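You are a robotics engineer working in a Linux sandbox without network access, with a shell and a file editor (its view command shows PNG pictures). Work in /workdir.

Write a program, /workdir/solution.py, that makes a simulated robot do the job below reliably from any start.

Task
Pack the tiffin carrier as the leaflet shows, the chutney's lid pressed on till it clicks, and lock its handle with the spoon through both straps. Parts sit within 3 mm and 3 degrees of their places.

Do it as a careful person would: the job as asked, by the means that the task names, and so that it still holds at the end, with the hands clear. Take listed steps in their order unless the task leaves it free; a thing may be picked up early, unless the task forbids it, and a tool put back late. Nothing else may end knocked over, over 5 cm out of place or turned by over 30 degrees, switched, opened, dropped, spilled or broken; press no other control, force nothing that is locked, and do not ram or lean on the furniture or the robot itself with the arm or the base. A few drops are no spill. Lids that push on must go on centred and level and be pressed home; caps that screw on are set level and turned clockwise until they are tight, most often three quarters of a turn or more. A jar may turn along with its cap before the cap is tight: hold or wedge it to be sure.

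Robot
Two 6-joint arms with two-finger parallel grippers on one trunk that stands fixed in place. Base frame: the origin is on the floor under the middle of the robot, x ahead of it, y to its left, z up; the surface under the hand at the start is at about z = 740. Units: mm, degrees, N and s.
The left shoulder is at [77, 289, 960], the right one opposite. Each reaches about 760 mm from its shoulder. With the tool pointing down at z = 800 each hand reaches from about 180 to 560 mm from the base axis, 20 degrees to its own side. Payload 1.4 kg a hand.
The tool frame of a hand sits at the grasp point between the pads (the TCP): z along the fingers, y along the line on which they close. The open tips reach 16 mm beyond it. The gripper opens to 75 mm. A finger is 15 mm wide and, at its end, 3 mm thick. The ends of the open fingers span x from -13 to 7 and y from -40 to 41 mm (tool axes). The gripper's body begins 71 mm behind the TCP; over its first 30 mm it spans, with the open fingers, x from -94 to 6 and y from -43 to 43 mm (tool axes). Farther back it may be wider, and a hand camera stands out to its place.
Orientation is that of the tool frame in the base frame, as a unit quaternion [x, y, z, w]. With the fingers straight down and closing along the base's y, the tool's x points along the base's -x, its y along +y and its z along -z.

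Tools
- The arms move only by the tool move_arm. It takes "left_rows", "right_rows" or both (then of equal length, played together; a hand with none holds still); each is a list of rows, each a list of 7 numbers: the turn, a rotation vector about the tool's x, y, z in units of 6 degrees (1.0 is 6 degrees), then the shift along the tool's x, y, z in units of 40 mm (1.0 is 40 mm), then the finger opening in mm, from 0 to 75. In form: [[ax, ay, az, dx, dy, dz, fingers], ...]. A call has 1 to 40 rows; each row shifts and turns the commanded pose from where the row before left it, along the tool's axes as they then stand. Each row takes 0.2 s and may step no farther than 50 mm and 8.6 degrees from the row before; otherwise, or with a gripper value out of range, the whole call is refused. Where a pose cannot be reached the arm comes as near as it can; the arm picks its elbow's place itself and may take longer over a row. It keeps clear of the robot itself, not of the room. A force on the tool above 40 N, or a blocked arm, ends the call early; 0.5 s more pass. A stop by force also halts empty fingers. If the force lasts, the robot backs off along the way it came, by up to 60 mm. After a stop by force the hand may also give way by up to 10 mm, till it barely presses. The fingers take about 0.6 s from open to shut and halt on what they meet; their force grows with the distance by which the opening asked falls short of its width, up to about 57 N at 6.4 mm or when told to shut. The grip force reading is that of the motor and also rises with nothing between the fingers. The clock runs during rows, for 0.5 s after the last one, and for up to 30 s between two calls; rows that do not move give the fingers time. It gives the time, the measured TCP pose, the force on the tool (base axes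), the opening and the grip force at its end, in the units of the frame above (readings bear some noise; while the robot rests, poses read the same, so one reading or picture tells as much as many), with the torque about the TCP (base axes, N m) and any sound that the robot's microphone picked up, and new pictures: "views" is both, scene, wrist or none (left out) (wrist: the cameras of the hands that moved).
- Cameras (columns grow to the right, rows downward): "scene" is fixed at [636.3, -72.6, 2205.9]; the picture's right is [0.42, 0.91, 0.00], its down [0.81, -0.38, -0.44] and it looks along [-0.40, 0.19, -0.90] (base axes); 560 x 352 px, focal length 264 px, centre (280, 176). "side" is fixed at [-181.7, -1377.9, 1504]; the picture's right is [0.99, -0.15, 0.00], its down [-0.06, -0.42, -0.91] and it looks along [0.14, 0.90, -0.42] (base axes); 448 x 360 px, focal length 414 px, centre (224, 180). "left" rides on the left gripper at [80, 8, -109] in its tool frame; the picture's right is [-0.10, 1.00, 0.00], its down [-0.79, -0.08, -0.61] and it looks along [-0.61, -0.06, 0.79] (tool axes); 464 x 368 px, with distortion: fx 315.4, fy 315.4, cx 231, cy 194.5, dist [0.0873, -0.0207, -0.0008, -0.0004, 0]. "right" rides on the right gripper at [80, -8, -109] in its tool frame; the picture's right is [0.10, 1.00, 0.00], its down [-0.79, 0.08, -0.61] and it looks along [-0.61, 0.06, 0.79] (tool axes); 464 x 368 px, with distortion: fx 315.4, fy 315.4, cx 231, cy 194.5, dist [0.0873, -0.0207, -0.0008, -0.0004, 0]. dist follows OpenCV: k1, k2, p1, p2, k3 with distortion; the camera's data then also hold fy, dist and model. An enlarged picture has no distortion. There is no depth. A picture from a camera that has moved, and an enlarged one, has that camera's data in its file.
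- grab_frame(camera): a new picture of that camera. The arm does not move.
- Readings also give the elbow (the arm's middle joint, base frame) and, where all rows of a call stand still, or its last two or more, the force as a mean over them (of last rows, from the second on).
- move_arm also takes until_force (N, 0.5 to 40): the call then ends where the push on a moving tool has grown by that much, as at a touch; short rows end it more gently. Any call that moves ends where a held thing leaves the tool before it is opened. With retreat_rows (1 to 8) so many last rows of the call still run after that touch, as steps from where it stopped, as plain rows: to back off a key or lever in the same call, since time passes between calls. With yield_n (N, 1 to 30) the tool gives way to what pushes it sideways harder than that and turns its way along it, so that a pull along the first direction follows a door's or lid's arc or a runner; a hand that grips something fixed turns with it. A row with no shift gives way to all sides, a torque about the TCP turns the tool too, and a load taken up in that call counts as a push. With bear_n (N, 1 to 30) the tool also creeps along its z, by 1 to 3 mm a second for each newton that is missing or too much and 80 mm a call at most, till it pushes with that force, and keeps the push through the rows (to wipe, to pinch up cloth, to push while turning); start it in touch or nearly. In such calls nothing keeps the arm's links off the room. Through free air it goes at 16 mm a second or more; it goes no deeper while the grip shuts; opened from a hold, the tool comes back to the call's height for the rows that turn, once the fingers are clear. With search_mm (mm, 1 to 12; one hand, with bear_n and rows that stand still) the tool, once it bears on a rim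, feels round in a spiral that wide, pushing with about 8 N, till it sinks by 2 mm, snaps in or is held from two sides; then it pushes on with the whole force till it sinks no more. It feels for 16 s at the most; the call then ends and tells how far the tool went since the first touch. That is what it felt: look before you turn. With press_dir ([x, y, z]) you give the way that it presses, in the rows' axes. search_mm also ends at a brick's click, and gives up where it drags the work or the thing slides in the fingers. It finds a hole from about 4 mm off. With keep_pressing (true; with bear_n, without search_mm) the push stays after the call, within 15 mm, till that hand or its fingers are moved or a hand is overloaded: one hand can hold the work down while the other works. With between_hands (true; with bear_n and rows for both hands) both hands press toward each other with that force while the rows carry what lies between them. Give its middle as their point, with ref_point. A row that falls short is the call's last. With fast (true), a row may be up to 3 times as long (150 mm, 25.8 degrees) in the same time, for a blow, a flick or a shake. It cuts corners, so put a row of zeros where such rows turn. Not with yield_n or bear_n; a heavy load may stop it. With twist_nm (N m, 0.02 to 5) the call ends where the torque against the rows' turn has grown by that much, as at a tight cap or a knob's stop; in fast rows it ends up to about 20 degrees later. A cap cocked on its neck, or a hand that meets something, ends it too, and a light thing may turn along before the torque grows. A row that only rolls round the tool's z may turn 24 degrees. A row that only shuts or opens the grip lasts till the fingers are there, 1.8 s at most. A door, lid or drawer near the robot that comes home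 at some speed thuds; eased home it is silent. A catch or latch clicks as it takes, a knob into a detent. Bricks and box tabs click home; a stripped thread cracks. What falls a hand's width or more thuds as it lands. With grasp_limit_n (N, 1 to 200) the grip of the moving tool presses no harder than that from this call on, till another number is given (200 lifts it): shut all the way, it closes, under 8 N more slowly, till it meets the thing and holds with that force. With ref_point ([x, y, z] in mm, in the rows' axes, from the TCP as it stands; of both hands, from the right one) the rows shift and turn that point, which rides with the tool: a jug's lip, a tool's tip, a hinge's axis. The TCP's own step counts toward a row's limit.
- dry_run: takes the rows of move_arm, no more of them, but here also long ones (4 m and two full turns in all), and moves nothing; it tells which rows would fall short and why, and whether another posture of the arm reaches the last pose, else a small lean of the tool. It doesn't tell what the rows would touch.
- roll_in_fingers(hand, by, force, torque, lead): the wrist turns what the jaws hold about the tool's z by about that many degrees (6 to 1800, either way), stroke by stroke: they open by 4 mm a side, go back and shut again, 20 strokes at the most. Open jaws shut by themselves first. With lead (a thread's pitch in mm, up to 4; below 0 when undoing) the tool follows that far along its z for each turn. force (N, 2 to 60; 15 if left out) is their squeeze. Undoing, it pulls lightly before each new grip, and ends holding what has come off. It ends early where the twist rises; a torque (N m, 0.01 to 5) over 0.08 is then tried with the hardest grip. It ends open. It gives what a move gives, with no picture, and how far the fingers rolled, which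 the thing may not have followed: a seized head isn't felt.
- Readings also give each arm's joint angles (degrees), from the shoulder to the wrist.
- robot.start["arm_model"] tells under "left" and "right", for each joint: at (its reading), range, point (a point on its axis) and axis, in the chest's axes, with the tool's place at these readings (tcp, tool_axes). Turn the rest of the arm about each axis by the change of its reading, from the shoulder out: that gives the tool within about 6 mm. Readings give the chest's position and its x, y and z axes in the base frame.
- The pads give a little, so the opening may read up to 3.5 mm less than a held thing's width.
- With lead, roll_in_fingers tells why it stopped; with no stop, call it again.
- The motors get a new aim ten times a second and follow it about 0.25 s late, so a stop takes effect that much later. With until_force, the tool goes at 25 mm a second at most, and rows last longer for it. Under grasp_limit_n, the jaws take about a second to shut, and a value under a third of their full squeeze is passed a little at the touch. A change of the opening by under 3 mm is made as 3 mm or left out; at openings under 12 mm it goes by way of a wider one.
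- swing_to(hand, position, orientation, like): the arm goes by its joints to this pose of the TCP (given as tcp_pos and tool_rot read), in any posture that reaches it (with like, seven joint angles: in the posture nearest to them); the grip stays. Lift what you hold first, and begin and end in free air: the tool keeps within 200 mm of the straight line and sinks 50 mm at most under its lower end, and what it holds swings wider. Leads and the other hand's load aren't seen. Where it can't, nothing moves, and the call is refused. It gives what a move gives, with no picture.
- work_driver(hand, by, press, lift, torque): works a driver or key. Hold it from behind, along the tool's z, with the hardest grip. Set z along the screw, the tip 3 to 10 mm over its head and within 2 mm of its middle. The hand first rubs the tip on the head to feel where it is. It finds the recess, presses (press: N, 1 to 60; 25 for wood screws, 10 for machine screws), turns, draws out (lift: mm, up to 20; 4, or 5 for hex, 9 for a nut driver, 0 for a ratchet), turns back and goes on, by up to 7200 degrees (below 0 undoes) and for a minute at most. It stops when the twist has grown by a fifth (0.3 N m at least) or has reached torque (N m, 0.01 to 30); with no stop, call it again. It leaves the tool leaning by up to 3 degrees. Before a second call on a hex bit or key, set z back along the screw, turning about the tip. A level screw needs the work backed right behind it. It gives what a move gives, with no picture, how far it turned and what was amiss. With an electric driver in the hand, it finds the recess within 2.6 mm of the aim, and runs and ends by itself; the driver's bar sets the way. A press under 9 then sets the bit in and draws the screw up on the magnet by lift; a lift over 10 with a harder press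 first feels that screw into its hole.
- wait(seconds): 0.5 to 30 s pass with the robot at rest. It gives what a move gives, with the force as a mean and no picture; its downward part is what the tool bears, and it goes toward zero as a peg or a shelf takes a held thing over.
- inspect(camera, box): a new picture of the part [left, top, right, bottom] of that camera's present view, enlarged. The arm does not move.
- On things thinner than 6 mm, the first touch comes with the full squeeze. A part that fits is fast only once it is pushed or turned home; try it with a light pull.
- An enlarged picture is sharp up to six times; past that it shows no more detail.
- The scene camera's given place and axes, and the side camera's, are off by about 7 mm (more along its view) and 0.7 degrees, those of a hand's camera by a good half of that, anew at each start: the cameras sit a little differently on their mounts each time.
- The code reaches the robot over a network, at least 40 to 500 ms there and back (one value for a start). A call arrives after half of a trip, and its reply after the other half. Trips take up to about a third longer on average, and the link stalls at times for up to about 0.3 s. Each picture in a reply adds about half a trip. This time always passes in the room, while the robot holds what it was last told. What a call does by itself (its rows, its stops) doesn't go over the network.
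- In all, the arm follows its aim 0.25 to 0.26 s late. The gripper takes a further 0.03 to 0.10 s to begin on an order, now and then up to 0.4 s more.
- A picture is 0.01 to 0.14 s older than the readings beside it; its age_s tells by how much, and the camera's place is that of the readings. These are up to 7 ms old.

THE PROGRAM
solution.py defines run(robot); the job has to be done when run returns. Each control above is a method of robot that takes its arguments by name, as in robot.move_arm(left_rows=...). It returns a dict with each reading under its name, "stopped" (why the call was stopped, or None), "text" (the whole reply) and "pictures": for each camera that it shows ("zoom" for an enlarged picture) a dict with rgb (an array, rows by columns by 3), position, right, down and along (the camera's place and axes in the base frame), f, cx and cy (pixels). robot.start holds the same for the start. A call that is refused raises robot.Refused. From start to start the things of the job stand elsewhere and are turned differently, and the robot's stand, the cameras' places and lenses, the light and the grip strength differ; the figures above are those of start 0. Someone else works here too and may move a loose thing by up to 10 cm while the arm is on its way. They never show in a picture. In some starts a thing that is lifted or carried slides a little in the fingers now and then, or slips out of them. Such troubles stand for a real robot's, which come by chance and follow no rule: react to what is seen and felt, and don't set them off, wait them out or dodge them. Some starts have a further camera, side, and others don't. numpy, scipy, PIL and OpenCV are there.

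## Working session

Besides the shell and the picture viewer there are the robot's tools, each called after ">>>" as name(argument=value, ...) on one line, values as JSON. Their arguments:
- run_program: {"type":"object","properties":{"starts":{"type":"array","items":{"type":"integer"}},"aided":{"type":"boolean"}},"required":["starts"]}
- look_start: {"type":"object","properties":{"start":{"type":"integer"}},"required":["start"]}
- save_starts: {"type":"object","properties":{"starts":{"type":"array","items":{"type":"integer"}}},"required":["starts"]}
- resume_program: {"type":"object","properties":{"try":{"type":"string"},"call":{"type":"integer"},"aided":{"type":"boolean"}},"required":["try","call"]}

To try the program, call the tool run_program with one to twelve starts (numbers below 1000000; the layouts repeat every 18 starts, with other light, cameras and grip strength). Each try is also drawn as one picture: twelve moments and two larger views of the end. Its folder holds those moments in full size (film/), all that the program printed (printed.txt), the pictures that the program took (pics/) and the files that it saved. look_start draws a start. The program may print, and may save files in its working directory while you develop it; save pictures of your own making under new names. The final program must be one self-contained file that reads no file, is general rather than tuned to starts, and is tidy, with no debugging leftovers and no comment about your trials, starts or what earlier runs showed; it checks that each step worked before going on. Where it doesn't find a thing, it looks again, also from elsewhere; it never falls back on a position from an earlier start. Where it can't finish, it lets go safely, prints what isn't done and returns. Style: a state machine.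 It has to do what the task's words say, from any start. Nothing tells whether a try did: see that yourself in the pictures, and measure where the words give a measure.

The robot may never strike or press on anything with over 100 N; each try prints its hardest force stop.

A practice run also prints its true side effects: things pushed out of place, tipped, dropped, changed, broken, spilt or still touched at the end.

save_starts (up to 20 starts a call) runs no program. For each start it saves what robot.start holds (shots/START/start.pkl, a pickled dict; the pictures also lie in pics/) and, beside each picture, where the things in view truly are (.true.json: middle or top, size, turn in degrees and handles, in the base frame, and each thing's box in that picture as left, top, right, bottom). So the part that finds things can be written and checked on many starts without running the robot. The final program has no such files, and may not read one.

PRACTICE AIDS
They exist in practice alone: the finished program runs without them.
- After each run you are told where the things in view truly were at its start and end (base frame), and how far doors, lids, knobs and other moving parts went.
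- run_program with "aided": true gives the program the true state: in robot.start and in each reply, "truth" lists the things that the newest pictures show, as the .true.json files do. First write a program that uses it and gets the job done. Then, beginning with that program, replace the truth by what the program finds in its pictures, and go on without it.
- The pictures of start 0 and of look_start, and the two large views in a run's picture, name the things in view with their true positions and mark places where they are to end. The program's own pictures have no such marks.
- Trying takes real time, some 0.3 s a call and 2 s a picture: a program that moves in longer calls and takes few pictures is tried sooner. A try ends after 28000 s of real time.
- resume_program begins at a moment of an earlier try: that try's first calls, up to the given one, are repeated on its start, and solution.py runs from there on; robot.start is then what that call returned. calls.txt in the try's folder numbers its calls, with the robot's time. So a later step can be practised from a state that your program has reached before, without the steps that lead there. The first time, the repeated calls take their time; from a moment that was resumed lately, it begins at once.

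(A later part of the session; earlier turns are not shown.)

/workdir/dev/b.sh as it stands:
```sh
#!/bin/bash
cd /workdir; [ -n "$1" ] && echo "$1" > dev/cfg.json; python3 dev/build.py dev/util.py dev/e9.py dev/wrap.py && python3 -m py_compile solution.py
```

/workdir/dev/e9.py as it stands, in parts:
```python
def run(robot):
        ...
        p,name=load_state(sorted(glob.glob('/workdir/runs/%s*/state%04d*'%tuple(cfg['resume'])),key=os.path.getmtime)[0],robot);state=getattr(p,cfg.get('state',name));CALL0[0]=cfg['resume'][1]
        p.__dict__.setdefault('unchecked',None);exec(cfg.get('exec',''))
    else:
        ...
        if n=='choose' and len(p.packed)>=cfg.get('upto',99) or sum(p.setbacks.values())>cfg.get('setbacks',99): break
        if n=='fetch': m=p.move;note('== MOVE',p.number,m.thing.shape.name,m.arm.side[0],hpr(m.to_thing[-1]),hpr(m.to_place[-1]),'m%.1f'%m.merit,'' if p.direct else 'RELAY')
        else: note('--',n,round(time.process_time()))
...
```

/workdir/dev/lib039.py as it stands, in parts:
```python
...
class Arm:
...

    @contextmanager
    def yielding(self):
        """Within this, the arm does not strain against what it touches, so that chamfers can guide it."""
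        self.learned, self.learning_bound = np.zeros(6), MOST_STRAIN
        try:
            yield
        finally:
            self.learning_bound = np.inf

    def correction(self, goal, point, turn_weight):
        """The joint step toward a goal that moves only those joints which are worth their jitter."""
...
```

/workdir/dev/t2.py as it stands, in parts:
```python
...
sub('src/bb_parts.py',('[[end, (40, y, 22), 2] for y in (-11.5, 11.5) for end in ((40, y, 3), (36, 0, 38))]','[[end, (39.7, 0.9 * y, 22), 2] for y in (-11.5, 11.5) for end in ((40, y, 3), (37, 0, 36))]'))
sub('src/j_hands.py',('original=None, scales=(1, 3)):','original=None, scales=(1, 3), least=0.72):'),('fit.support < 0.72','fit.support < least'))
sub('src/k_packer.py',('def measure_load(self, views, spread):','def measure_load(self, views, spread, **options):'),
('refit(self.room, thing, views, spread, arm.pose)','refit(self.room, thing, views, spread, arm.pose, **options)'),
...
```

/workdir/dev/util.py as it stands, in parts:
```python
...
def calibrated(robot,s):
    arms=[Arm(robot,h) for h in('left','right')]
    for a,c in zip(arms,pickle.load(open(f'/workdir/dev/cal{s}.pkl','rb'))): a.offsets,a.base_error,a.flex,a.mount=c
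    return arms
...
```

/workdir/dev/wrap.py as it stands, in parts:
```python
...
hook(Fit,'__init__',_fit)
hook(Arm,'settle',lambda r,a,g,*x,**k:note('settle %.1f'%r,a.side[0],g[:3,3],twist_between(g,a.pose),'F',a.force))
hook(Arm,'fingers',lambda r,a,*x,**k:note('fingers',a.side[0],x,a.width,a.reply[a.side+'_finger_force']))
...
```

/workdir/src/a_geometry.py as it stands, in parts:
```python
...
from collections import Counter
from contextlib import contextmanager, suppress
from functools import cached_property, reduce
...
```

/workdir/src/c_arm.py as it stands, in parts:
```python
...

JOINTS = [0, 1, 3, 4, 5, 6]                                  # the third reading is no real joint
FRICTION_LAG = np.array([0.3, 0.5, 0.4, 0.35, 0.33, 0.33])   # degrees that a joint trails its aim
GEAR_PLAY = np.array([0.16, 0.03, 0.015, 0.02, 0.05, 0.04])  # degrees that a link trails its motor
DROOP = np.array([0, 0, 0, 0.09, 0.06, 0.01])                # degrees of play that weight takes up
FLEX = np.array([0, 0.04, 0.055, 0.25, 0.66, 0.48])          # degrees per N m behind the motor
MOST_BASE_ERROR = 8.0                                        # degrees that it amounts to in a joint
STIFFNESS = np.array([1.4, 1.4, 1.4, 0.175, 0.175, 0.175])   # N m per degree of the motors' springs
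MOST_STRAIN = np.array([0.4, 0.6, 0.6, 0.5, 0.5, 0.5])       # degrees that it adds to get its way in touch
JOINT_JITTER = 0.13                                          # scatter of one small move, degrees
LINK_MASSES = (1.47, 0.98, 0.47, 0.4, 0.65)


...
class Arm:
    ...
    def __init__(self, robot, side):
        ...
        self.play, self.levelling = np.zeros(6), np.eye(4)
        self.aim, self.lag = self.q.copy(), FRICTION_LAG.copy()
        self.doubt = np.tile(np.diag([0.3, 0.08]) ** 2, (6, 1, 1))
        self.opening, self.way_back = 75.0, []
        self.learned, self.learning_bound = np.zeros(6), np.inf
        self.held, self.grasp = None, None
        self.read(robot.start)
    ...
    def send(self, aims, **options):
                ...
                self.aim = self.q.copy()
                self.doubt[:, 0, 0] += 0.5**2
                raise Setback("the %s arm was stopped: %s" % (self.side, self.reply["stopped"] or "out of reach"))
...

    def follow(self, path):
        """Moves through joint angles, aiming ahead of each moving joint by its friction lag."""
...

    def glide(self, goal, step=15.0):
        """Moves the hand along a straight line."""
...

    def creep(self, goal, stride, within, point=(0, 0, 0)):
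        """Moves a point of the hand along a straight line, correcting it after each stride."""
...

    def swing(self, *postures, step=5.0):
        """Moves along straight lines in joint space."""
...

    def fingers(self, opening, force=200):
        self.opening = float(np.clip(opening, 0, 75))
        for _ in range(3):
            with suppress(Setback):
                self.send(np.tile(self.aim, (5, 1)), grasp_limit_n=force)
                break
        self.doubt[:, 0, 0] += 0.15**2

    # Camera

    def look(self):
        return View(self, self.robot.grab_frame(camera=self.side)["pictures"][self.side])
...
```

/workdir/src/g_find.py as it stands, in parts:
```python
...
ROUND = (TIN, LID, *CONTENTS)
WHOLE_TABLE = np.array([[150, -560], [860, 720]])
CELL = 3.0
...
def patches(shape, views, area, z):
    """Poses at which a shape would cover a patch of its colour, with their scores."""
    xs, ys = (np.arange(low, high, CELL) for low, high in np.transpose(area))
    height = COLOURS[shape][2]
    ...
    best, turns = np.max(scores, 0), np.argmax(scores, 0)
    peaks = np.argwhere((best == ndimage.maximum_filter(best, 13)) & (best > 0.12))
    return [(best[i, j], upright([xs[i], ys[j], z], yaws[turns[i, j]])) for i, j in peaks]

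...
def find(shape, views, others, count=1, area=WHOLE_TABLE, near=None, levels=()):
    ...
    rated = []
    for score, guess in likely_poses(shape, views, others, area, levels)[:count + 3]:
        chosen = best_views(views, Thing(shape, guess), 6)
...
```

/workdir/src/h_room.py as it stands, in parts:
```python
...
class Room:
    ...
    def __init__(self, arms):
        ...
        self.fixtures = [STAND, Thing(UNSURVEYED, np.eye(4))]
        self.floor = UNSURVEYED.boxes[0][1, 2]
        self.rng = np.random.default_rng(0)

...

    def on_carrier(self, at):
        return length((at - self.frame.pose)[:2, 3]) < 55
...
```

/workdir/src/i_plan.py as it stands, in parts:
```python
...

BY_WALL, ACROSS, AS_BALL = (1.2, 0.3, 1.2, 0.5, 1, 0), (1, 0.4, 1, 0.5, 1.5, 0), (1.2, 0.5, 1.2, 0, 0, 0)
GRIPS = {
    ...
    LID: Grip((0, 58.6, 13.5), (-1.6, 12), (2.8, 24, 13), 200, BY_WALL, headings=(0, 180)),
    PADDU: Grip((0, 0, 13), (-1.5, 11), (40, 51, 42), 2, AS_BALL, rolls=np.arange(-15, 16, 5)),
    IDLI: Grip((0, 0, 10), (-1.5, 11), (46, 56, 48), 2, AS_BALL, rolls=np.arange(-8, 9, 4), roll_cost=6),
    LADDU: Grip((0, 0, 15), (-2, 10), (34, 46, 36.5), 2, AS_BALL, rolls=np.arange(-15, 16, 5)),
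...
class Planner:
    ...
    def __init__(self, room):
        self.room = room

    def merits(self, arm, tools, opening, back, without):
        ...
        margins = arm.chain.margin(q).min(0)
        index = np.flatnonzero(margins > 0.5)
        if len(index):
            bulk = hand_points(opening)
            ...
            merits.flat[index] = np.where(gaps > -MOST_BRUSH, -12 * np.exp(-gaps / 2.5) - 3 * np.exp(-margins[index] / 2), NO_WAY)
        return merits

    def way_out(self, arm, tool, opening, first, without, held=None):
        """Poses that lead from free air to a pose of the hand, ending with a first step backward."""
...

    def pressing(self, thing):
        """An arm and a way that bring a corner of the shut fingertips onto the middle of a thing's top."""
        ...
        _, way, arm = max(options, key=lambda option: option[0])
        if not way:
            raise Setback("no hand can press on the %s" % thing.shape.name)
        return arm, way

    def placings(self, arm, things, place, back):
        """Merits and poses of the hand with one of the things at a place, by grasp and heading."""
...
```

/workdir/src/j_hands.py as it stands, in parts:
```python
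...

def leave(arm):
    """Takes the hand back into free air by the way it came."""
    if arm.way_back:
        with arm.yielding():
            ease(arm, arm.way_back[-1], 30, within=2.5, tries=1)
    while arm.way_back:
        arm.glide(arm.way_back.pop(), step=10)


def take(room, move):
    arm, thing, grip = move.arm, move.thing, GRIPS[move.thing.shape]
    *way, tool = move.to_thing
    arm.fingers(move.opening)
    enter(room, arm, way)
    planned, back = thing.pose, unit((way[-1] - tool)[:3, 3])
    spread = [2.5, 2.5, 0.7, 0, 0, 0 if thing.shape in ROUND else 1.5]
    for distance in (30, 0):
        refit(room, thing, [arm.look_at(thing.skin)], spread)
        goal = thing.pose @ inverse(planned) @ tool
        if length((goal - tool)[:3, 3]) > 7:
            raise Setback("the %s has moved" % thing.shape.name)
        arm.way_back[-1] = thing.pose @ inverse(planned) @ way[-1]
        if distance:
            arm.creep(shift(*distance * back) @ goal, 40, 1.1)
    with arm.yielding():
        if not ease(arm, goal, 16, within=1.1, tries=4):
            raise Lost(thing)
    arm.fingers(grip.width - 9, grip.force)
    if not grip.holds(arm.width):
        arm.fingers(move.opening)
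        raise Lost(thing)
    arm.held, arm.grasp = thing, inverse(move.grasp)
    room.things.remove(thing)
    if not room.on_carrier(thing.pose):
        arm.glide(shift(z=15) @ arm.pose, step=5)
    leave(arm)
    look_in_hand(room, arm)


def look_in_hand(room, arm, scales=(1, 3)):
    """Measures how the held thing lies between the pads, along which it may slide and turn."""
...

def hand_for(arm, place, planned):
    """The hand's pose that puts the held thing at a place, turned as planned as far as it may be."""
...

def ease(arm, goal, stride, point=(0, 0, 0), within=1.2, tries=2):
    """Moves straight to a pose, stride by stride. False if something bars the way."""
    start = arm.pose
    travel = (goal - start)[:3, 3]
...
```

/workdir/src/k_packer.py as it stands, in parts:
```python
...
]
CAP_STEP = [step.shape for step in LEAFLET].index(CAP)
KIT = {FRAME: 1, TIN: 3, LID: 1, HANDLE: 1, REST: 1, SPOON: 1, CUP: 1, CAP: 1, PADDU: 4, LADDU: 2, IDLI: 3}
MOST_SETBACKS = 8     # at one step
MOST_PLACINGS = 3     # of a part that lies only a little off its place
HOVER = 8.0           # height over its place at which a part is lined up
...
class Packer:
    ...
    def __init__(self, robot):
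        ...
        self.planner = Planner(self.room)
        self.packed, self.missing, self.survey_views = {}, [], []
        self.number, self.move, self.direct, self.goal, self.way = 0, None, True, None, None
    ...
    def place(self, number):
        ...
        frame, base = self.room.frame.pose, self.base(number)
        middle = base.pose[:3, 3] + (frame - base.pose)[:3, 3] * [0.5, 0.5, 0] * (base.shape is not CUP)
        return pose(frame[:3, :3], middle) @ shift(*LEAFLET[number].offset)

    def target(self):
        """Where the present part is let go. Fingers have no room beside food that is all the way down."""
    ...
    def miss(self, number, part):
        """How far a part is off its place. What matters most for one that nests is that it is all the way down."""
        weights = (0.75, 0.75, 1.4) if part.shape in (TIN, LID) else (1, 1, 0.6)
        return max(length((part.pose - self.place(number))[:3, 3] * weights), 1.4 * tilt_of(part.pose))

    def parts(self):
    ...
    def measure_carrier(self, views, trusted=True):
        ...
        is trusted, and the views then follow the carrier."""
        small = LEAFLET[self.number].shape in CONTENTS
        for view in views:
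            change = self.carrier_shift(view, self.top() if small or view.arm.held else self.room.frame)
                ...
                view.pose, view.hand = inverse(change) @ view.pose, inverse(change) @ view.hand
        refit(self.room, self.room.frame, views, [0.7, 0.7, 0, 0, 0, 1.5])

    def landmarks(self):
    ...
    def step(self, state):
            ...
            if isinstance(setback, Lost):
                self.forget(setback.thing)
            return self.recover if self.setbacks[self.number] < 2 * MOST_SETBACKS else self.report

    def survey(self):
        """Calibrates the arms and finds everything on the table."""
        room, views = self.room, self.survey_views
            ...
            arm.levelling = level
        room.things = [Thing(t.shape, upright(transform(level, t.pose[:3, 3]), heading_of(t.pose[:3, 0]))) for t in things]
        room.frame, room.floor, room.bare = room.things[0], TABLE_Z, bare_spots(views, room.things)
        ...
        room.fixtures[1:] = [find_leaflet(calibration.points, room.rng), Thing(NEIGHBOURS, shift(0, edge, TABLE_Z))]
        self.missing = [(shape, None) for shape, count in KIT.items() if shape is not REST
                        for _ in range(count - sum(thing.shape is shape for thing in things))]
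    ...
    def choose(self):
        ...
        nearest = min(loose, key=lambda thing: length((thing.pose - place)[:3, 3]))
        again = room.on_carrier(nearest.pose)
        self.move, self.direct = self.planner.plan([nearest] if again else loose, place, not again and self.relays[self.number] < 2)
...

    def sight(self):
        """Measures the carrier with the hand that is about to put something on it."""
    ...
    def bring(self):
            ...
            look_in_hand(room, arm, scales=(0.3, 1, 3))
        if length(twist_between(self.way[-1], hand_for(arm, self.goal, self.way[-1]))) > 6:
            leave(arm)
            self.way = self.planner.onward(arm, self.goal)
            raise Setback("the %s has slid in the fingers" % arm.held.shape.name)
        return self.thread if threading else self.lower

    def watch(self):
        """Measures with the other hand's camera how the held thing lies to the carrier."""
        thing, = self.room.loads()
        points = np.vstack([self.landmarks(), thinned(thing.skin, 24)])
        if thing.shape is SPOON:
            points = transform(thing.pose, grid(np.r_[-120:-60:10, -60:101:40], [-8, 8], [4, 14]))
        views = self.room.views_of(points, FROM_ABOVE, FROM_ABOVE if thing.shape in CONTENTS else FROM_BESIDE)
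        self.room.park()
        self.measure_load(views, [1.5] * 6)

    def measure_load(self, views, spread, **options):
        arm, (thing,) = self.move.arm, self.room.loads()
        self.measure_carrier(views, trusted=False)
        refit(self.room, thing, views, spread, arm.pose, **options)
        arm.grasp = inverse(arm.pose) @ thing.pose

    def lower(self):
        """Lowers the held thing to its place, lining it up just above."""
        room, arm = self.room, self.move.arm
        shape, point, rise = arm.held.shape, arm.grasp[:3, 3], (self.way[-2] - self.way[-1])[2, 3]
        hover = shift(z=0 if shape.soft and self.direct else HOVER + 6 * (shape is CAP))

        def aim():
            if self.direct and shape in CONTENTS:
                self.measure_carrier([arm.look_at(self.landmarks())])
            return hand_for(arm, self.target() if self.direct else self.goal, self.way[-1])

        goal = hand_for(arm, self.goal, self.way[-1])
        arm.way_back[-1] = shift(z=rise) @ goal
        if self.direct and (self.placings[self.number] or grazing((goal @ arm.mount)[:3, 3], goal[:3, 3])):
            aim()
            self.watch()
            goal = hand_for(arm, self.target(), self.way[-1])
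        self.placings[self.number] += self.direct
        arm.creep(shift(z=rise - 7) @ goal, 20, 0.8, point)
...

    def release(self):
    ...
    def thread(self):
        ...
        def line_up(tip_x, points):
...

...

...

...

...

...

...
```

```bash
cd /workdir && cp -r src dev/src039 && cat dev/ed.py && cat > /tmp/e.py <<'E'
import sys; sys.path.insert(0,'/workdir/dev')
from ed import *
f='src/c_arm.py'
between(f,'JOINTS = [0','LINK_MASSES','''JOINTS = [0, 1, 3, 4, 5, 6]                                  # the third reading is no real joint
FRICTION_LAG = np.array([0.24, 0.27, 0.2, 0.27, 0.33, 0.3])  # degrees that a joint trails its aim
LOADED_LAG = np.array([0, 0.05, 0.05, 0.2, 0.4, 0])          # further degrees for each N m on it
GEAR_PLAY = np.array([0.16, 0.03, 0.015, 0.02, 0.05, 0.04])  # degrees that a link trails its motor
DROOP = np.array([0, 0, 0, 0.09, 0.06, 0.01])                # degrees of play that weight takes up
FLEX = np.array([0, 0.04, 0.055, 0.25, 0.66, 0.48])          # degrees per N m behind the motor
MOST_BASE_ERROR = 8.0                                        # degrees that it amounts to in a joint
STIFFNESS = np.array([1.4, 1.4, 1.4, 0.175, 0.175, 0.175])   # N m per degree of the motors' springs
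AIM_JITTER = np.repeat([0.7, 0.12], 3)                       # scatter of the tool's aim in each row
AIM_DOUBT = np.repeat([2.0, 0.35], 3)                        # how well it is known after a stop
''')
sub(f,('''        self.aim, self.lag = self.q.copy(), FRICTION_LAG.copy()
        self.doubt = np.tile(np.diag([0.3, 0.08]) ** 2, (6, 1, 1))
''','''        self.aim, self.lag, self.load = self.q.copy(), FRICTION_LAG.copy(), 0.0
        self.doubt = np.diag(np.r_[AIM_DOUBT, np.full(6, 0.06), 0] ** 2)
'''),('''        self.learned, self.learning_bound = np.zeros(6), np.inf
''',''),
('self.doubt[:, 0, 0] += 0.5**2','self.doubt[:6, :6] += np.diag(AIM_DOUBT**2)'))
between(f,'    def follow(self, path):','    def glide(','''    def sag(self, q):
        """Degrees by which each joint gives way for a newton of load."""
        return np.degrees(self.chain.jacobian(q, self.chain.forward(q)[:3, 3])[2]) / 1000 / STIFFNESS

    def jitter(self):
        """Covariance of where the joints come to rest after a move."""
        by_aim = np.linalg.inv(self.chain.jacobian(self.q, self.chain.forward(self.q)[:3, 3])) * AIM_JITTER
        return by_aim @ by_aim.T + 0.08**2 * np.eye(6)

    def follow(self, path):
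        """Moves through joint angles, aiming ahead of each moving joint by its friction lag."""
        start = self.q
        moves = np.diff(np.vstack([start, path]), axis=0)
        ways = np.sign(moves) * (np.abs(moves).sum(0) > 0.03)
        lags = self.lag + LOADED_LAG * np.abs(self.chain.weight_torques(path))
        aims = np.clip(path + ways * lags + self.load * self.sag(path[-1]), *(self.chain.limits + [1, -1]).T)
        aims = in_rows(self.chain, np.vstack([self.aim, aims]))
        self.send(np.vstack([aims, aims[-1] + 0.003, aims[-1]]))
        self.learn(ways[-1], lags[-1], self.q - start)
        self.play = np.where(np.abs(moves[-1]) > 2 * GEAR_PLAY, -GEAR_PLAY * ways[-1], self.play)

    def learn(self, ways, lags, moved):
        """Kalman update, from the joints that were to move, of the commanded pose (which the robot
        does not tell), of the friction lags and of the load."""
        used, sag, jitter = np.flatnonzero(ways), self.sag(self.q), self.jitter()
        by_aim = np.linalg.inv(self.chain.jacobian(self.q, np.array([400, 0, 800])))
        effect = np.c_[by_aim, np.diag(ways), sag]
        self.doubt += np.diag(np.r_[AIM_DOUBT / 35, np.full(6, 0.002), 0] ** 2)
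        spread = effect @ self.doubt @ effect.T + jitter
        usual = np.sqrt(np.diag(spread))
        surprise = self.aim - self.q - self.load * sag - ways * (lags - 0.5 * usual * (np.abs(moved) < 0.04))
        gain = self.doubt @ effect[used].T @ np.linalg.inv(spread[np.ix_(used, used)])
        change = gain @ np.clip(surprise, -2 * usual, 2 * usual)[used]
        self.doubt -= gain @ effect[used] @ self.doubt
        self.aim, self.lag, self.load = self.aim - by_aim @ change[:6], self.lag + change[6:12], self.load + change[12]

    def correction(self, miss, point, weights):
        """The joint step against a miss that moves only those joints which are worth their jitter."""
        links, jitter = self.link_angles(self.q), self.jitter()
        gearing = (self.link_angles(self.q + np.eye(6)) - links).T
        jac = weights @ self.chain.jacobian(links, transform(self.pose, point)) @ gearing
        best, step = np.inf, np.zeros(6)
        for used in grid(*[(0, 1)] * 6)[1:]:
            part = jac * used
            trial = np.linalg.solve(part.T @ part + 1e-3 * np.eye(6), part.T @ miss)
            cost = np.sum((miss - part @ trial) ** 2) + 0.5 * np.trace(part @ jitter @ part.T)
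            if cost < best:
                best, step = cost, trial
        return step + np.where(step != 0, self.play + GEAR_PLAY * np.sign(step), 0)

    def settle(self, goal, within, point=(0, 0, 0), tries=14, loose=np.zeros(3)):
        """Brings a point of the hand to its goal by small corrections. A miss in the loose direction counts less."""
        ref, weights = pose(at=point), np.diag([1, 1, 1, 1.2, 1.2, 1.2])
        weights[:3, :3] -= 0.6 * np.outer(loose, loose)
        for attempt in range(tries):
            miss = weights @ twist_between(self.pose @ ref, goal @ ref)
            if max(length(miss[:3]), 0.7 * length(miss[3:])) < within * (1 + 0.04 * attempt):
                break
            self.follow((self.q + self.correction(miss, point, weights))[None])

''')
between(f,'    def creep(','    def swing(','''    def creep(self, goal, stride, within, point=(0, 0, 0), tries=3):
        """Moves a point of the hand along a straight line, bringing it back into line after each
        stride. False if something bars the way."""
        travel = (goal - self.pose)[:3, 3]
        way = unit(travel)
        for share in np.linspace(1, 0, int(length(travel) / stride) + 2)[1:]:
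            stop = shift(*-share * travel) @ goal
            self.glide(stop, step=5)
            self.settle(stop, within, point, tries, way)
            if (transform(stop, point) - transform(self.pose, point)) @ way > 4:
                return False
        return True

''')
between(f,'    def fingers(','    # Camera','''    def fingers(self, opening, force=200):
        """Moves the fingers, with the joints' springs let down so that friction holds the arm still."""
        self.opening = float(np.clip(opening, 0, 75))
        for _ in range(3):
            with suppress(Setback):
                self.send(np.tile(self.q + self.load / 2 * self.sag(self.q), (5, 1)), grasp_limit_n=force)
                break
        self.load = self.doubt[12] = self.doubt[:, 12] = 0.0
        self.doubt[12, 12] = 1.0

''')
E
python3 /tmp/e.py; grep -n "LINK_MASSES" src/c_arm.py; grep -n "def glide\|def swing\|# Camera" src/c_arm.py
```

```text
def sub(f,*pairs):
    f='/workdir/'+f;s=open(f).read()
    for a,b in pairs:
        assert a in s,(f,a)
        s=s.replace(a,b)
    open(f,'w').write(s)
def between(f,a,b,new):
    f='/workdir/'+f;s=open(f).read();i=s.index(a);j=s.index(b,i+1) if b else len(s)
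    open(f,'w').write(s[:i]+new+s[j:])
15:LINK_MASSES = (1.47, 0.98, 0.47, 0.4, 0.65)
84:        for link, (mass, centre) in enumerate(zip(LINK_MASSES, centres), 2):
228:    def glide(self, goal, step=15.0):
253:    def swing(self, *postures, step=5.0):
274:    # Camera
```

```bash
cd /workdir && cat > /tmp/e.py <<'E'
import sys; sys.path.insert(0,'/workdir/dev')
from ed import *
sub('src/a_geometry.py',('from contextlib import contextmanager, suppress','from contextlib import suppress'))
sub('src/c_arm.py',('''        way = unit(travel)
        for share''','''        way = travel / max(length(travel), 8)
        for share'''),
('''            with suppress(Setback):
                self.send(np.tile(self.q + self.load / 2 * self.sag(self.q), (5, 1)), grasp_limit_n=force)
''','''            rest = self.q + self.load / 2 * self.sag(self.q)
            with suppress(Setback):
                self.send(in_rows(self.chain, np.array([self.aim] + 5 * [rest])), grasp_limit_n=force)
'''))
f='src/j_hands.py'
between(f,'def leave(arm):','def hand_for(','''def leave(arm):
    """Takes the hand back into free air by the way it came."""
    if arm.way_back:
        arm.creep(arm.way_back.pop(), 30, 2.5, tries=1)
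    while arm.way_back:
        arm.glide(arm.way_back.pop(), step=10)


def seize(room, move):
    """Closes a hand on a thing, looking at it twice on the way."""
    arm, thing, grip = move.arm, move.thing, GRIPS[move.thing.shape]
    *way, tool = move.to_thing
    arm.fingers(move.opening)
    enter(room, arm, way)
    planned, back = thing.pose, unit((way[-1] - tool)[:3, 3])
    for distance, stride, within in ((30, 40, 1.1), (2, 15, 1.0)):
        refit(room, thing, [arm.look_at(thing.skin)], [2.5, 2.5, 0.7, 0, 0, 0 if thing.shape in ROUND else 1.5])
        change = thing.pose @ inverse(planned)
        if length((change @ tool - tool)[:3, 3]) > 7:
            raise Setback("the %s has moved" % thing.shape.name)
        arm.way_back[-1], goal = change @ way[-1], change @ tool
        if not arm.creep(shift(*distance * back) @ goal, stride, within):
            raise Lost(thing)
    arm.settle(goal, 1.1, tries=5)
    arm.fingers(grip.width - 9, grip.force)
    if not grip.holds(arm.width):
        arm.fingers(move.opening)
        raise Lost(thing)
    arm.held, arm.grasp = thing, shift(*(inverse(arm.pose) @ goal)[:3, 3] * [1, 0, 1]) @ inverse(move.grasp)
    room.things.remove(thing)


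def refit_load(room, arm, views, spread, **options):
    """Measures how the held thing lies between the pads, along which it may slide and turn."""
    shape = arm.held.shape
    squeezed = [[middle, (radii[0], arm.width / 2 + 0.4, radii[2])] for middle, radii in shape.balls]
    thing = Thing(Shape(shape.name, balls=squeezed, soft=True) if shape.soft else shape, arm.pose @ arm.grasp)
    refit(room, thing, views, spread, arm.pose, arm.held, **options)
    arm.grasp = inverse(arm.pose) @ thing.pose


def look_in_hand(room, arm, scales):
    view = arm.look_at(transform(arm.pose @ arm.grasp, arm.held.shape.skin))
    refit_load(room, arm, [view], GRIPS[arm.held.shape].slack, scales=scales)


''')
between(f,'\n\ndef ease(',None,'')
E
python3 /tmp/e.py; tail -12 src/j_hands.py; cat dev/build.py
```

```text
    refit_load(room, arm, [view], GRIPS[arm.held.shape].slack, scales=scales)


def hand_for(arm, place, planned):
    """The hand's pose that puts the held thing at a place, turned as planned as far as it may be."""
    shape, as_planned = arm.held.shape, planned @ arm.grasp
    if shape.soft:
        return shift(*transform(place, shape.middle) - transform(as_planned, shape.middle)) @ planned
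    alike = turned_like(place, as_planned)
    if shape not in ROUND:
        alike = place @ upright(np.zeros(3), 180.0 * (place[:3, 0] @ as_planned[:3, 0] < 0))
    return alike @ inverse(arm.grasp)
import sys,glob
s=''.join(open(f).read() for f in sorted(glob.glob('/workdir/src/*.py')))
open('/workdir/dev/lib.py','w').write(s)
if sys.argv[1:]!=['-']:
    open('/workdir/solution.py','w').write(s.rstrip('\n')+'\n'+''.join('\n\n'+open(f).read() for f in sys.argv[1:]))
```

```bash
cd /workdir && cat > /tmp/e.py <<'E'
import sys; sys.path.insert(0,'/workdir/dev')
from ed import *
sub('src/j_hands.py',('for distance, stride, within in ((30, 40, 1.1), (2, 15, 1.0)):','for distance in (30, 0):'),
('@ goal, stride, within):','@ goal, 16 + distance, 1.0, tries=4):'))
f='src/i_plan.py'
sub(f,('(1, 0.4, 1, 0.5, 1.5, 0), (1.2, 0.5, 1.2, 0, 0, 0)','(1, 0.2, 1, 0.5, 1.5, 0), (1.2, 0, 1.2, 0, 0, 0)'),
('(40, 51, 42), 2,','(40, 51, 42), 3,'),('(46, 56, 48), 2,','(46, 56, 48), 3,'),
('''        self.room = room
''','''        self.room, self.failed = room, []
'''),
('''        index = np.flatnonzero(margins > 0.5)
''','''        tips = transform(flat, finger_corners(opening)[:, 0].reshape(-1, 3))[..., 2].min(1)
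        index = np.flatnonzero((margins > 0.5) & (tips > TABLE_Z - 1))
'''),
('''NO_WAY)
        return merits
''','''NO_WAY)
        for failed in self.failed:
            merits -= 4 * np.exp(-np.sum(((tools - failed) / [0.7, 0.7, 0.7, 25]) ** 2, (-2, -1)))
        return merits
'''))
between(f,'    def pressing(','    def placings(','''    def way_for_either(self, tools, costs, opening, back, thing):
        """The better arm for one of some poses on a thing, and its way there."""
        options = [(*self.way_to(arm, tools, costs, opening, back, thing), arm) for arm in self.room.arms]
        _, way, arm = max(options, key=lambda option: option[0])
        return arm, way

    def pressing(self, thing):
        """An arm and a way, if any, that bring a corner of the shut fingertips onto the middle of a thing's top."""
        angles = grid(np.arange(0, 360, 10), np.arange(-20, 31, 5))
        corners = np.outer(np.sign(angles[:, 1]), 5 * EX) + FINGER[0, 0] * EZ
        tools = pose(hand_rotation(*angles.T), transform(thing.pose, thing.shape.top * EZ)) @ pose(at=-corners)
        return self.way_for_either(tools, (angles[:, 1] / 20) ** 2, 0, 30 * EZ, thing)

    def nudging(self, thing):
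        """A move, if any, that takes hold of a thing in a tin; higher up than usual where there is little room."""
        grip, rises = GRIPS[thing.shape], np.array([1, 3.5])[:, None, None]
        tools = pose(at=rises[..., None] * EZ) @ turned(thing.shape, thing.pose, 10) @ grip.grasps[:, None]
        slant = 1 - unit(transform(tools, self.room.arms[0].mount[:3, 3]) - tools[..., :3, 3])[..., 2]
        arm, way = self.way_for_either(tools, grip.costs[:, None] + 0.6 * rises + 4 * slant, grip.release, LIFT, thing)
        return way and Move(arm, thing, grip.release, inverse(thing.pose) @ way[-1], way, way, 0)

''')
f='src/g_find.py'
sub(f,('''    peaks = np.argwhere((best == ndimage.maximum_filter(best, 13)) & (best > 0.12))
''','''    peaks = 10 + np.argwhere(((best == ndimage.maximum_filter(best, 13)) & (best > 0.12))[10:-10, 10:-10])
'''),('[:count + 3]','[:count + 5]'),
('''    xs, ys = (np.arange(low, high, CELL) for low, high in np.transpose(area))''','''    xs, ys = (np.arange(low, high, CELL) for low, high in np.clip(area, *WHOLE_TABLE).T)'''),
('[[150, -560], [860, 720]]','[[150, -580], [880, 720]]'))
f='src/h_room.py'
sub(f,('''        self.floor = UNSURVEYED.boxes[0][1, 2]
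''','''        self.floor, self.left_edge = UNSURVEYED.boxes[0][1, 2], 0.0
'''),
('''    def on_carrier(self, at):''','''    def add(self, things):
        """Notes things of the job. Others are taken to stand beyond the leftmost of them."""
        self.things += things
        self.left_edge = max(self.left_edge, *(thing.skin[:, 1].max() for thing in things))
        self.fixtures[2:] = [Thing(NEIGHBOURS, shift(0, self.left_edge, TABLE_Z))]

    def on_carrier(self, at):'''))
f='src/k_packer.py'
sub(f,('''CAP_STEP = [step.shape for step in LEAFLET].index(CAP)''','''CUP_STEP, CAP_STEP = ([step.shape for step in LEAFLET].index(shape) for shape in (CUP, CAP))'''),
('MOST_PLACINGS = 3 ','MOST_PLACINGS = 5 '),
('''* [0.5, 0.5, 0] * (base.shape is not CUP)
''','''* [0.5, 0.5, 0]
        if base.shape is CUP:
            middle = (self.place(CUP_STEP) if self.clicked else base.pose)[:3, 3]
'''),
('''        weights = (0.75, 0.75, 1.4) if part.shape in (TIN, LID) else (1, 1, 0.6)
        return max(length((part.pose - self.place(number))[:3, 3] * weights), 1.4 * tilt_of(part.pose))
''','''        x, y, z = (part.pose - self.place(number))[:3, 3]
        off = (0.75 * x, 0.75 * y, 1.3 * z) if part.shape in (TIN, LID) else (x, y, max(abs(z) - 1.5, 0))
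        return max(length(np.array(off)), 1.2 * tilt_of(part.pose))
'''),
('''        small = LEAFLET[self.number].shape in CONTENTS
''','''        small, before = LEAFLET[self.number].shape in CONTENTS, self.room.frame.middle
'''),
('''        refit(self.room, self.room.frame, views, [0.7, 0.7, 0, 0, 0, 1.5])
''','''        if not small or length(self.room.frame.middle - before) > 4:
            refit(self.room, self.room.frame, views, [0.7, 0.7, 0, 0, 0, 1.5])
'''),
('''                self.forget(setback.thing)
            return self.recover if self.setbacks[self.number] < 2 * MOST_SETBACKS else self.report
''','''                self.forget(setback.thing)
            if state in (self.fetch, self.nudge, self.lower):
                self.planner.failed.append((self.way if state == self.lower else self.move.to_thing)[-1])
            return self.recover if self.setbacks[self.number] < 2 * MOST_SETBACKS else self.give_up
'''))
between(f,'        room.things = [Thing(t.shape, upright','        self.missing = [(shape, None)','''        room.fixtures[1] = find_leaflet(calibration.points, room.rng)
        room.add([Thing(t.shape, upright(transform(level, t.pose[:3, 3]), heading_of(t.pose[:3, 0]))) for t in things])
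        room.frame, room.floor, room.bare = room.things[0], TABLE_Z, bare_spots(views, room.things)
''')
between(f,'        again = room.on_carrier(nearest.pose)','    def sight(self):','''        again, close = room.on_carrier(nearest.pose), self.miss(self.number, nearest) < 9
        if close and shape in CONTENTS and (shape is not CAP or self.clicked):
            self.move, self.direct = self.planner.nudging(nearest), True
            if self.move:
                return self.nudge
        self.move, self.direct = self.planner.plan([nearest] if again else loose, place, not again and self.relays[self.number] < 2)
        if not self.move and close:
            self.packed[self.number] = nearest
            return self.choose
        if not self.move:
            raise Lost(nearest)
        self.way = self.move.to_place
        self.goal = place if self.direct else self.way[-1] @ inverse(self.move.grasp)
        return self.fetch

    def fetch(self):
        """Picks the thing up and looks how it lies in the hand."""
        room, arm = self.room, self.move.arm
        seize(room, self.move)
        if not room.on_carrier(arm.held.pose):
            arm.glide(shift(z=15) @ arm.pose, step=5)
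        leave(arm)
        look_in_hand(room, arm, scales=(0.5, 1, 3))
        return self.sight if self.direct else self.bring

    def nudge(self):
        """Shifts a part that lies a little off its place, without taking it out of its tin."""
        arm, thing = self.move.arm, self.move.thing
        x, y, _ = (self.place(self.number) - thing.pose)[:3, 3]
        self.placings[self.number] += 1
        seize(self.room, self.move)
        point = arm.grasp[:3, 3]
        goal = shift(*thing.pose[:3, 3] + [x, y, 2] - transform(arm.pose, point)) @ arm.pose
        arm.settle(goal, 0.5, point, loose=EZ)
        return self.release

''')
between(f,'''        if length(twist_between(self.way[-1], hand_for(arm, self.goal, self.way[-1]))) > 6:''','    def release(self):','''        if length(twist_between(self.way[-1], hand_for(arm, self.goal, self.way[-1]))) > 6:
            raise Setback("the %s has slid in the fingers" % arm.held.shape.name)
        return self.thread if threading else self.lower

    def watch(self):
        """Measures with the other hand's camera how the held thing lies to the carrier."""
        room, arm, (thing,) = self.room, self.move.arm, self.room.loads()
        if thing.shape in CONTENTS:
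            views = room.views_of(np.vstack([thinned(self.landmarks(), 9), thinned(thing.skin, 30)]), FROM_ABOVE)
            self.measure_load(views, GRIPS[thing.shape].slack, [arm.look_at(thing.skin)])
        else:
            along_spoon = transform(thing.pose, grid(np.r_[-120:-60:10, -60:101:40], [-8, 8], [4, 14]))
            points = along_spoon if thing.shape is SPOON else np.vstack([self.landmarks(), thinned(thing.skin, 24)])
            self.measure_load(room.views_of(points, FROM_ABOVE, FROM_BESIDE), [1.5] * 6)
        room.park()

    def measure_load(self, views, spread, own_views=(), **options):
        self.measure_carrier(views, trusted=False)
        refit_load(self.room, self.move.arm, [*views, *own_views], spread, **options)

    def lower(self):
        """Lowers the held thing to its place, lining it up just above. Food goes as far down as there
        is room for the fingers."""
        room, arm = self.room, self.move.arm
        shape, point, rise = arm.held.shape, arm.grasp[:3, 3], (self.way[-2] - self.way[-1])[2, 3]

        def hand_at(height):
            return shift(z=height) @ hand_for(arm, self.target() if self.direct else self.goal, self.way[-1])

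        hover, into_tin = HOVER + 6 * (shape is CAP), self.direct and shape in CONTENTS
        if into_tin and shape.soft:
            heights = np.arange(2 - HOVER, 1)
            gaps = room.clearance(np.array([hand_at(height) for height in heights]), GRIPS[shape].release)
            hover = heights[np.minimum(gaps, 2.5).argmax()]
        arm.way_back[-1] = hand_at(rise)
        slanting = grazing((self.way[-1] @ arm.mount)[:3, 3], self.way[-1][:3, 3])
        if self.direct and (slanting or self.placings[self.number]):
            self.watch()
        self.placings[self.number] += self.direct
        arm.glide(hand_at(rise - 6))
        arm.settle(hand_at(rise - 6), 0.8, point, loose=EZ)
        if not arm.creep(hand_at(hover), 20, 1.1, point):
            raise Setback("the %s is held up" % shape.name)
        if into_tin and not slanting:
            self.measure_carrier([arm.look_at(self.landmarks())])
        arm.settle(hand_at(hover), 0.5, point, tries=10, loose=EZ)
        if not (into_tin and shape.soft):
            arm.creep(hand_at(0 if shape.soft else -1.5), 20, 1, point, tries=1)
        return self.release

''')
sub(f,('''            with arm.yielding():
                return ease(arm, goal, 20, transform(arm.grasp, SPOON_TIP), 1.0, 2)
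''','''            return arm.creep(goal, 20, 1.0, transform(arm.grasp, SPOON_TIP))
'''),
('tip = transform(inverse(self.target()) @ arm.held.pose, SPOON_TIP)','tip = transform(inverse(self.target()) @ arm.pose @ arm.grasp, SPOON_TIP)'),
('''        with arm.yielding():
            arm.settle(shift(z=1)''','''        arm.settle(shift(z=1)'''),
('''        planned = cap.pose
''','''        if not way:
            raise Setback("no hand can press on the chutney's lid")
        planned = cap.pose
'''),
('''        arm.creep(shift(z=6) @ touch, 30, 0.9, point)
        with arm.yielding():
            arm.glide(touch, step=3)
''','''        arm.creep(shift(z=6) @ touch, 30, 0.8, point, tries=8)
        arm.glide(touch, step=3)
'''))
between(f,'''        for number, part in parts.items():
            allowed''','    def look_around(','''        for number, part in parts.items():
            placings, fresh = self.placings[number], part is thing and LEAFLET[number].shape in (CUP, PADDU, IDLI, LADDU)
            allowed = 6 if placings >= MOST_PLACINGS else 1.45 + 0.15 * placings if fresh else 2.3
            if self.miss(number, part) > allowed and not (part.shape is CUP and thing.shape is CAP):
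                del self.packed[number]
        return self.choose

    def forget(self, thing):
        """Notes that a thing has to be looked for."""
        if thing in self.room.things:
            self.missing += [(thing.shape, thing.pose[:3, 3])] * (thing.shape is not REST)
            if thing is not self.room.frame:
                self.room.things.remove(thing)
                self.packed = {number: part for number, part in self.packed.items() if part is not thing}
                self.unchecked = None if thing is self.unchecked else self.unchecked

    def recover(self):
        """Backs the hands out, sees what they still hold, and takes the job up again."""
        for arm in self.arms:
            if arm.held:
                arm.fingers(arm.opening, GRIPS[arm.held.shape].force)
                if not GRIPS[arm.held.shape].holds(arm.width):
                    self.missing.append((arm.held.shape, transform(arm.pose, arm.grasp[:3, 3])))
                    arm.fingers(GRIPS[arm.held.shape].release)
                    arm.held = None
            leave(arm)
            if not arm.held and arm.opening < 75:
                arm.fingers(75)
        count = self.setbacks[self.number]
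        if self.room.loads():
            if self.missing:
                return self.search
            self.goal = self.target()
            self.way = self.direct and count % 3 and count < MOST_SETBACKS and self.planner.onward(self.move.arm, self.goal)
            return self.sight if self.way else self.put_aside
        if count >= MOST_SETBACKS:
            return self.give_up
        return self.survey if not self.room.frame else self.choose if count % 3 else self.review

    def review(self):
        """Looks over the whole table for loose things that are no longer where they were."""
        room = self.room
        with room.keeping_above(TIN.top):
            views = room.tour(with_leaflet=False)
        for thing in [thing for thing in room.things if not room.on_carrier(thing.pose)]:
            try:
                refit(room, thing, best_views(views, thing, 6), [2, 2, 1, 0, 0, 0 if thing.shape in ROUND else 1.5])
            except Lost:
                self.forget(thing)
        return self.choose

''')
between(f,'    def look_around(','    def search_carrier(','''    def look_around(self, spot, radius, shape):
        """Views of the surroundings of a spot, from well above whatever may stand there, and their area."""
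        with self.room.keeping_above(max(shape.top, TIN.top)):
            views = self.room.views_of(np.r_[spot[:2], TABLE_Z + shape.top / 2] + radius * around(16), *[FROM_ABOVE] * 3)
        return views, spot[:2] + np.array([[-1], [1]]) * (radius + shape.radius + 40)

    def search(self):
        """Looks for a thing around where it last was, then all over the table, then at what resembles it."""
        room, (shape, last), levels = self.room, self.missing[-1], [self.place(self.number)[2, 3]]
        if shape is FRAME:
            return self.search_carrier

        def near(spot):
            views, area = self.look_around(spot, 110, shape)
            return find(shape, views, room.things, 1, area, None if shape is TIN else room.frame.middle, levels)

        found = last is not None and near(last)
        if not found:
            with room.keeping_above(TIN.top):
                views = room.tour(with_leaflet=False)
            for _, guess in likely_poses(shape, views, room.things, WHOLE_TABLE, levels)[:5]:
                found = found or near(transform(guess, shape.middle))
        if not found:
            raise Setback("the %s is not to be seen" % shape.name)
        room.add(found)
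        self.missing.pop()
        unmoved = last is not None and length(found[0].pose[:3, 3] - last) < 8 and not room.on_carrier(found[0].pose)
        return self.recover if room.loads() else self.review if unmoved else self.choose

''')
sub(f,('self.look_around(room.frame.middle, 130, FRAME.radius)','self.look_around(room.frame.middle, 130, FRAME)'),
('''        self.missing.pop()
        return self.sight if room.loads() else self.choose
''','''        self.missing.pop()
        return self.recover if room.loads() else self.choose
'''))
between(f,'    def report(self):','def run(robot):','''    def give_up(self):
        """Sets down what a hand still holds, right below where it is."""
        for arm in self.arms:
            if arm.held:
                raised, height = arm.pose, self.room.loads()[0].skin[:, 2].min() - TABLE_Z
                with suppress(Setback, self.robot.Refused):
                    arm.creep(shift(z=-height) @ raised, 10, 3, tries=0)
                with suppress(Setback, self.robot.Refused):
                    arm.fingers(GRIPS[arm.held.shape].approach)
                    arm.glide(raised)
                arm.held = None
        return self.report

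    def report(self):
        undone = [step.shape.name + (" off its place" if number in self.packed else " not packed")
                  for number, step in enumerate(LEAFLET) if number not in self.packed or self.misses[number] > 3]
        undone += ["chutney lid not pressed on"] * (not self.clicked)
        print("Not done: " + ", ".join(undone) if undone else "The carrier is packed and locked.")


''')
sub(f,('''            if self.miss(number, part) > allowed and not (part.shape is CUP and thing.shape is CAP):
''','''            self.misses[number] = 0 if part.shape is CUP and thing.shape is CAP else self.miss(number, part)
            if self.misses[number] > allowed:
'''),
('''        again, close = room.on_carrier(nearest.pose), self.miss(self.number, nearest) < 9
''','''        self.misses[self.number] = self.miss(self.number, nearest)
        again, close = room.on_carrier(nearest.pose), self.misses[self.number] < 9
'''),
('self.packed, self.missing, self.survey_views = {}, [], []','self.packed, self.misses, self.missing, self.survey_views = {}, {}, [], []'))
sub('src/a_geometry.py',('from contextlib import suppress','from contextlib import contextmanager, suppress'))
sub('src/h_room.py',('''    def on_carrier(self, at):''','''    @contextmanager
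    def keeping_above(self, height):
        """Within this, the hands reckon with unknown things of some height."""
        self.floor += height
        try:
            yield
        finally:
            self.floor -= height

    def on_carrier(self, at):'''))
sub('dev/wrap.py',("note('settle %.1f'%r,a.side[0]","note('settle',a.side[0]"))
sub('dev/e9.py',("if n=='fetch': m=p.move;note('== MOVE'","if n in('fetch','nudge'): m=p.move;note('== '+('MOVE' if n=='fetch' else 'NUDGE')"),
("p.__dict__.setdefault('unchecked',None);","""p.__dict__.setdefault('misses',{n:0 for n in p.packed});p.planner.__dict__.setdefault('failed',[]);p.room.__dict__.setdefault('left_edge',0)
        for a in p.arms:
            if a.doubt.ndim==3: a.lag,a.load,a.doubt=FRICTION_LAG.copy(),0.,np.diag(np.r_[AIM_DOUBT,np.full(6,.06),0]**2)
        """))
E
python3 /tmp/e.py && ls runs/039_start2 | grep "state01[89]" && dev/b.sh '{"resume":["039_start2",197],"setbacks":3,"upto":9}' && echo ok
```

```text
state0181_release.pkl
state0193_check.pkl
state0193_choose.pkl
state0197_choose.pkl
state0199_fetch.pkl
ok
```

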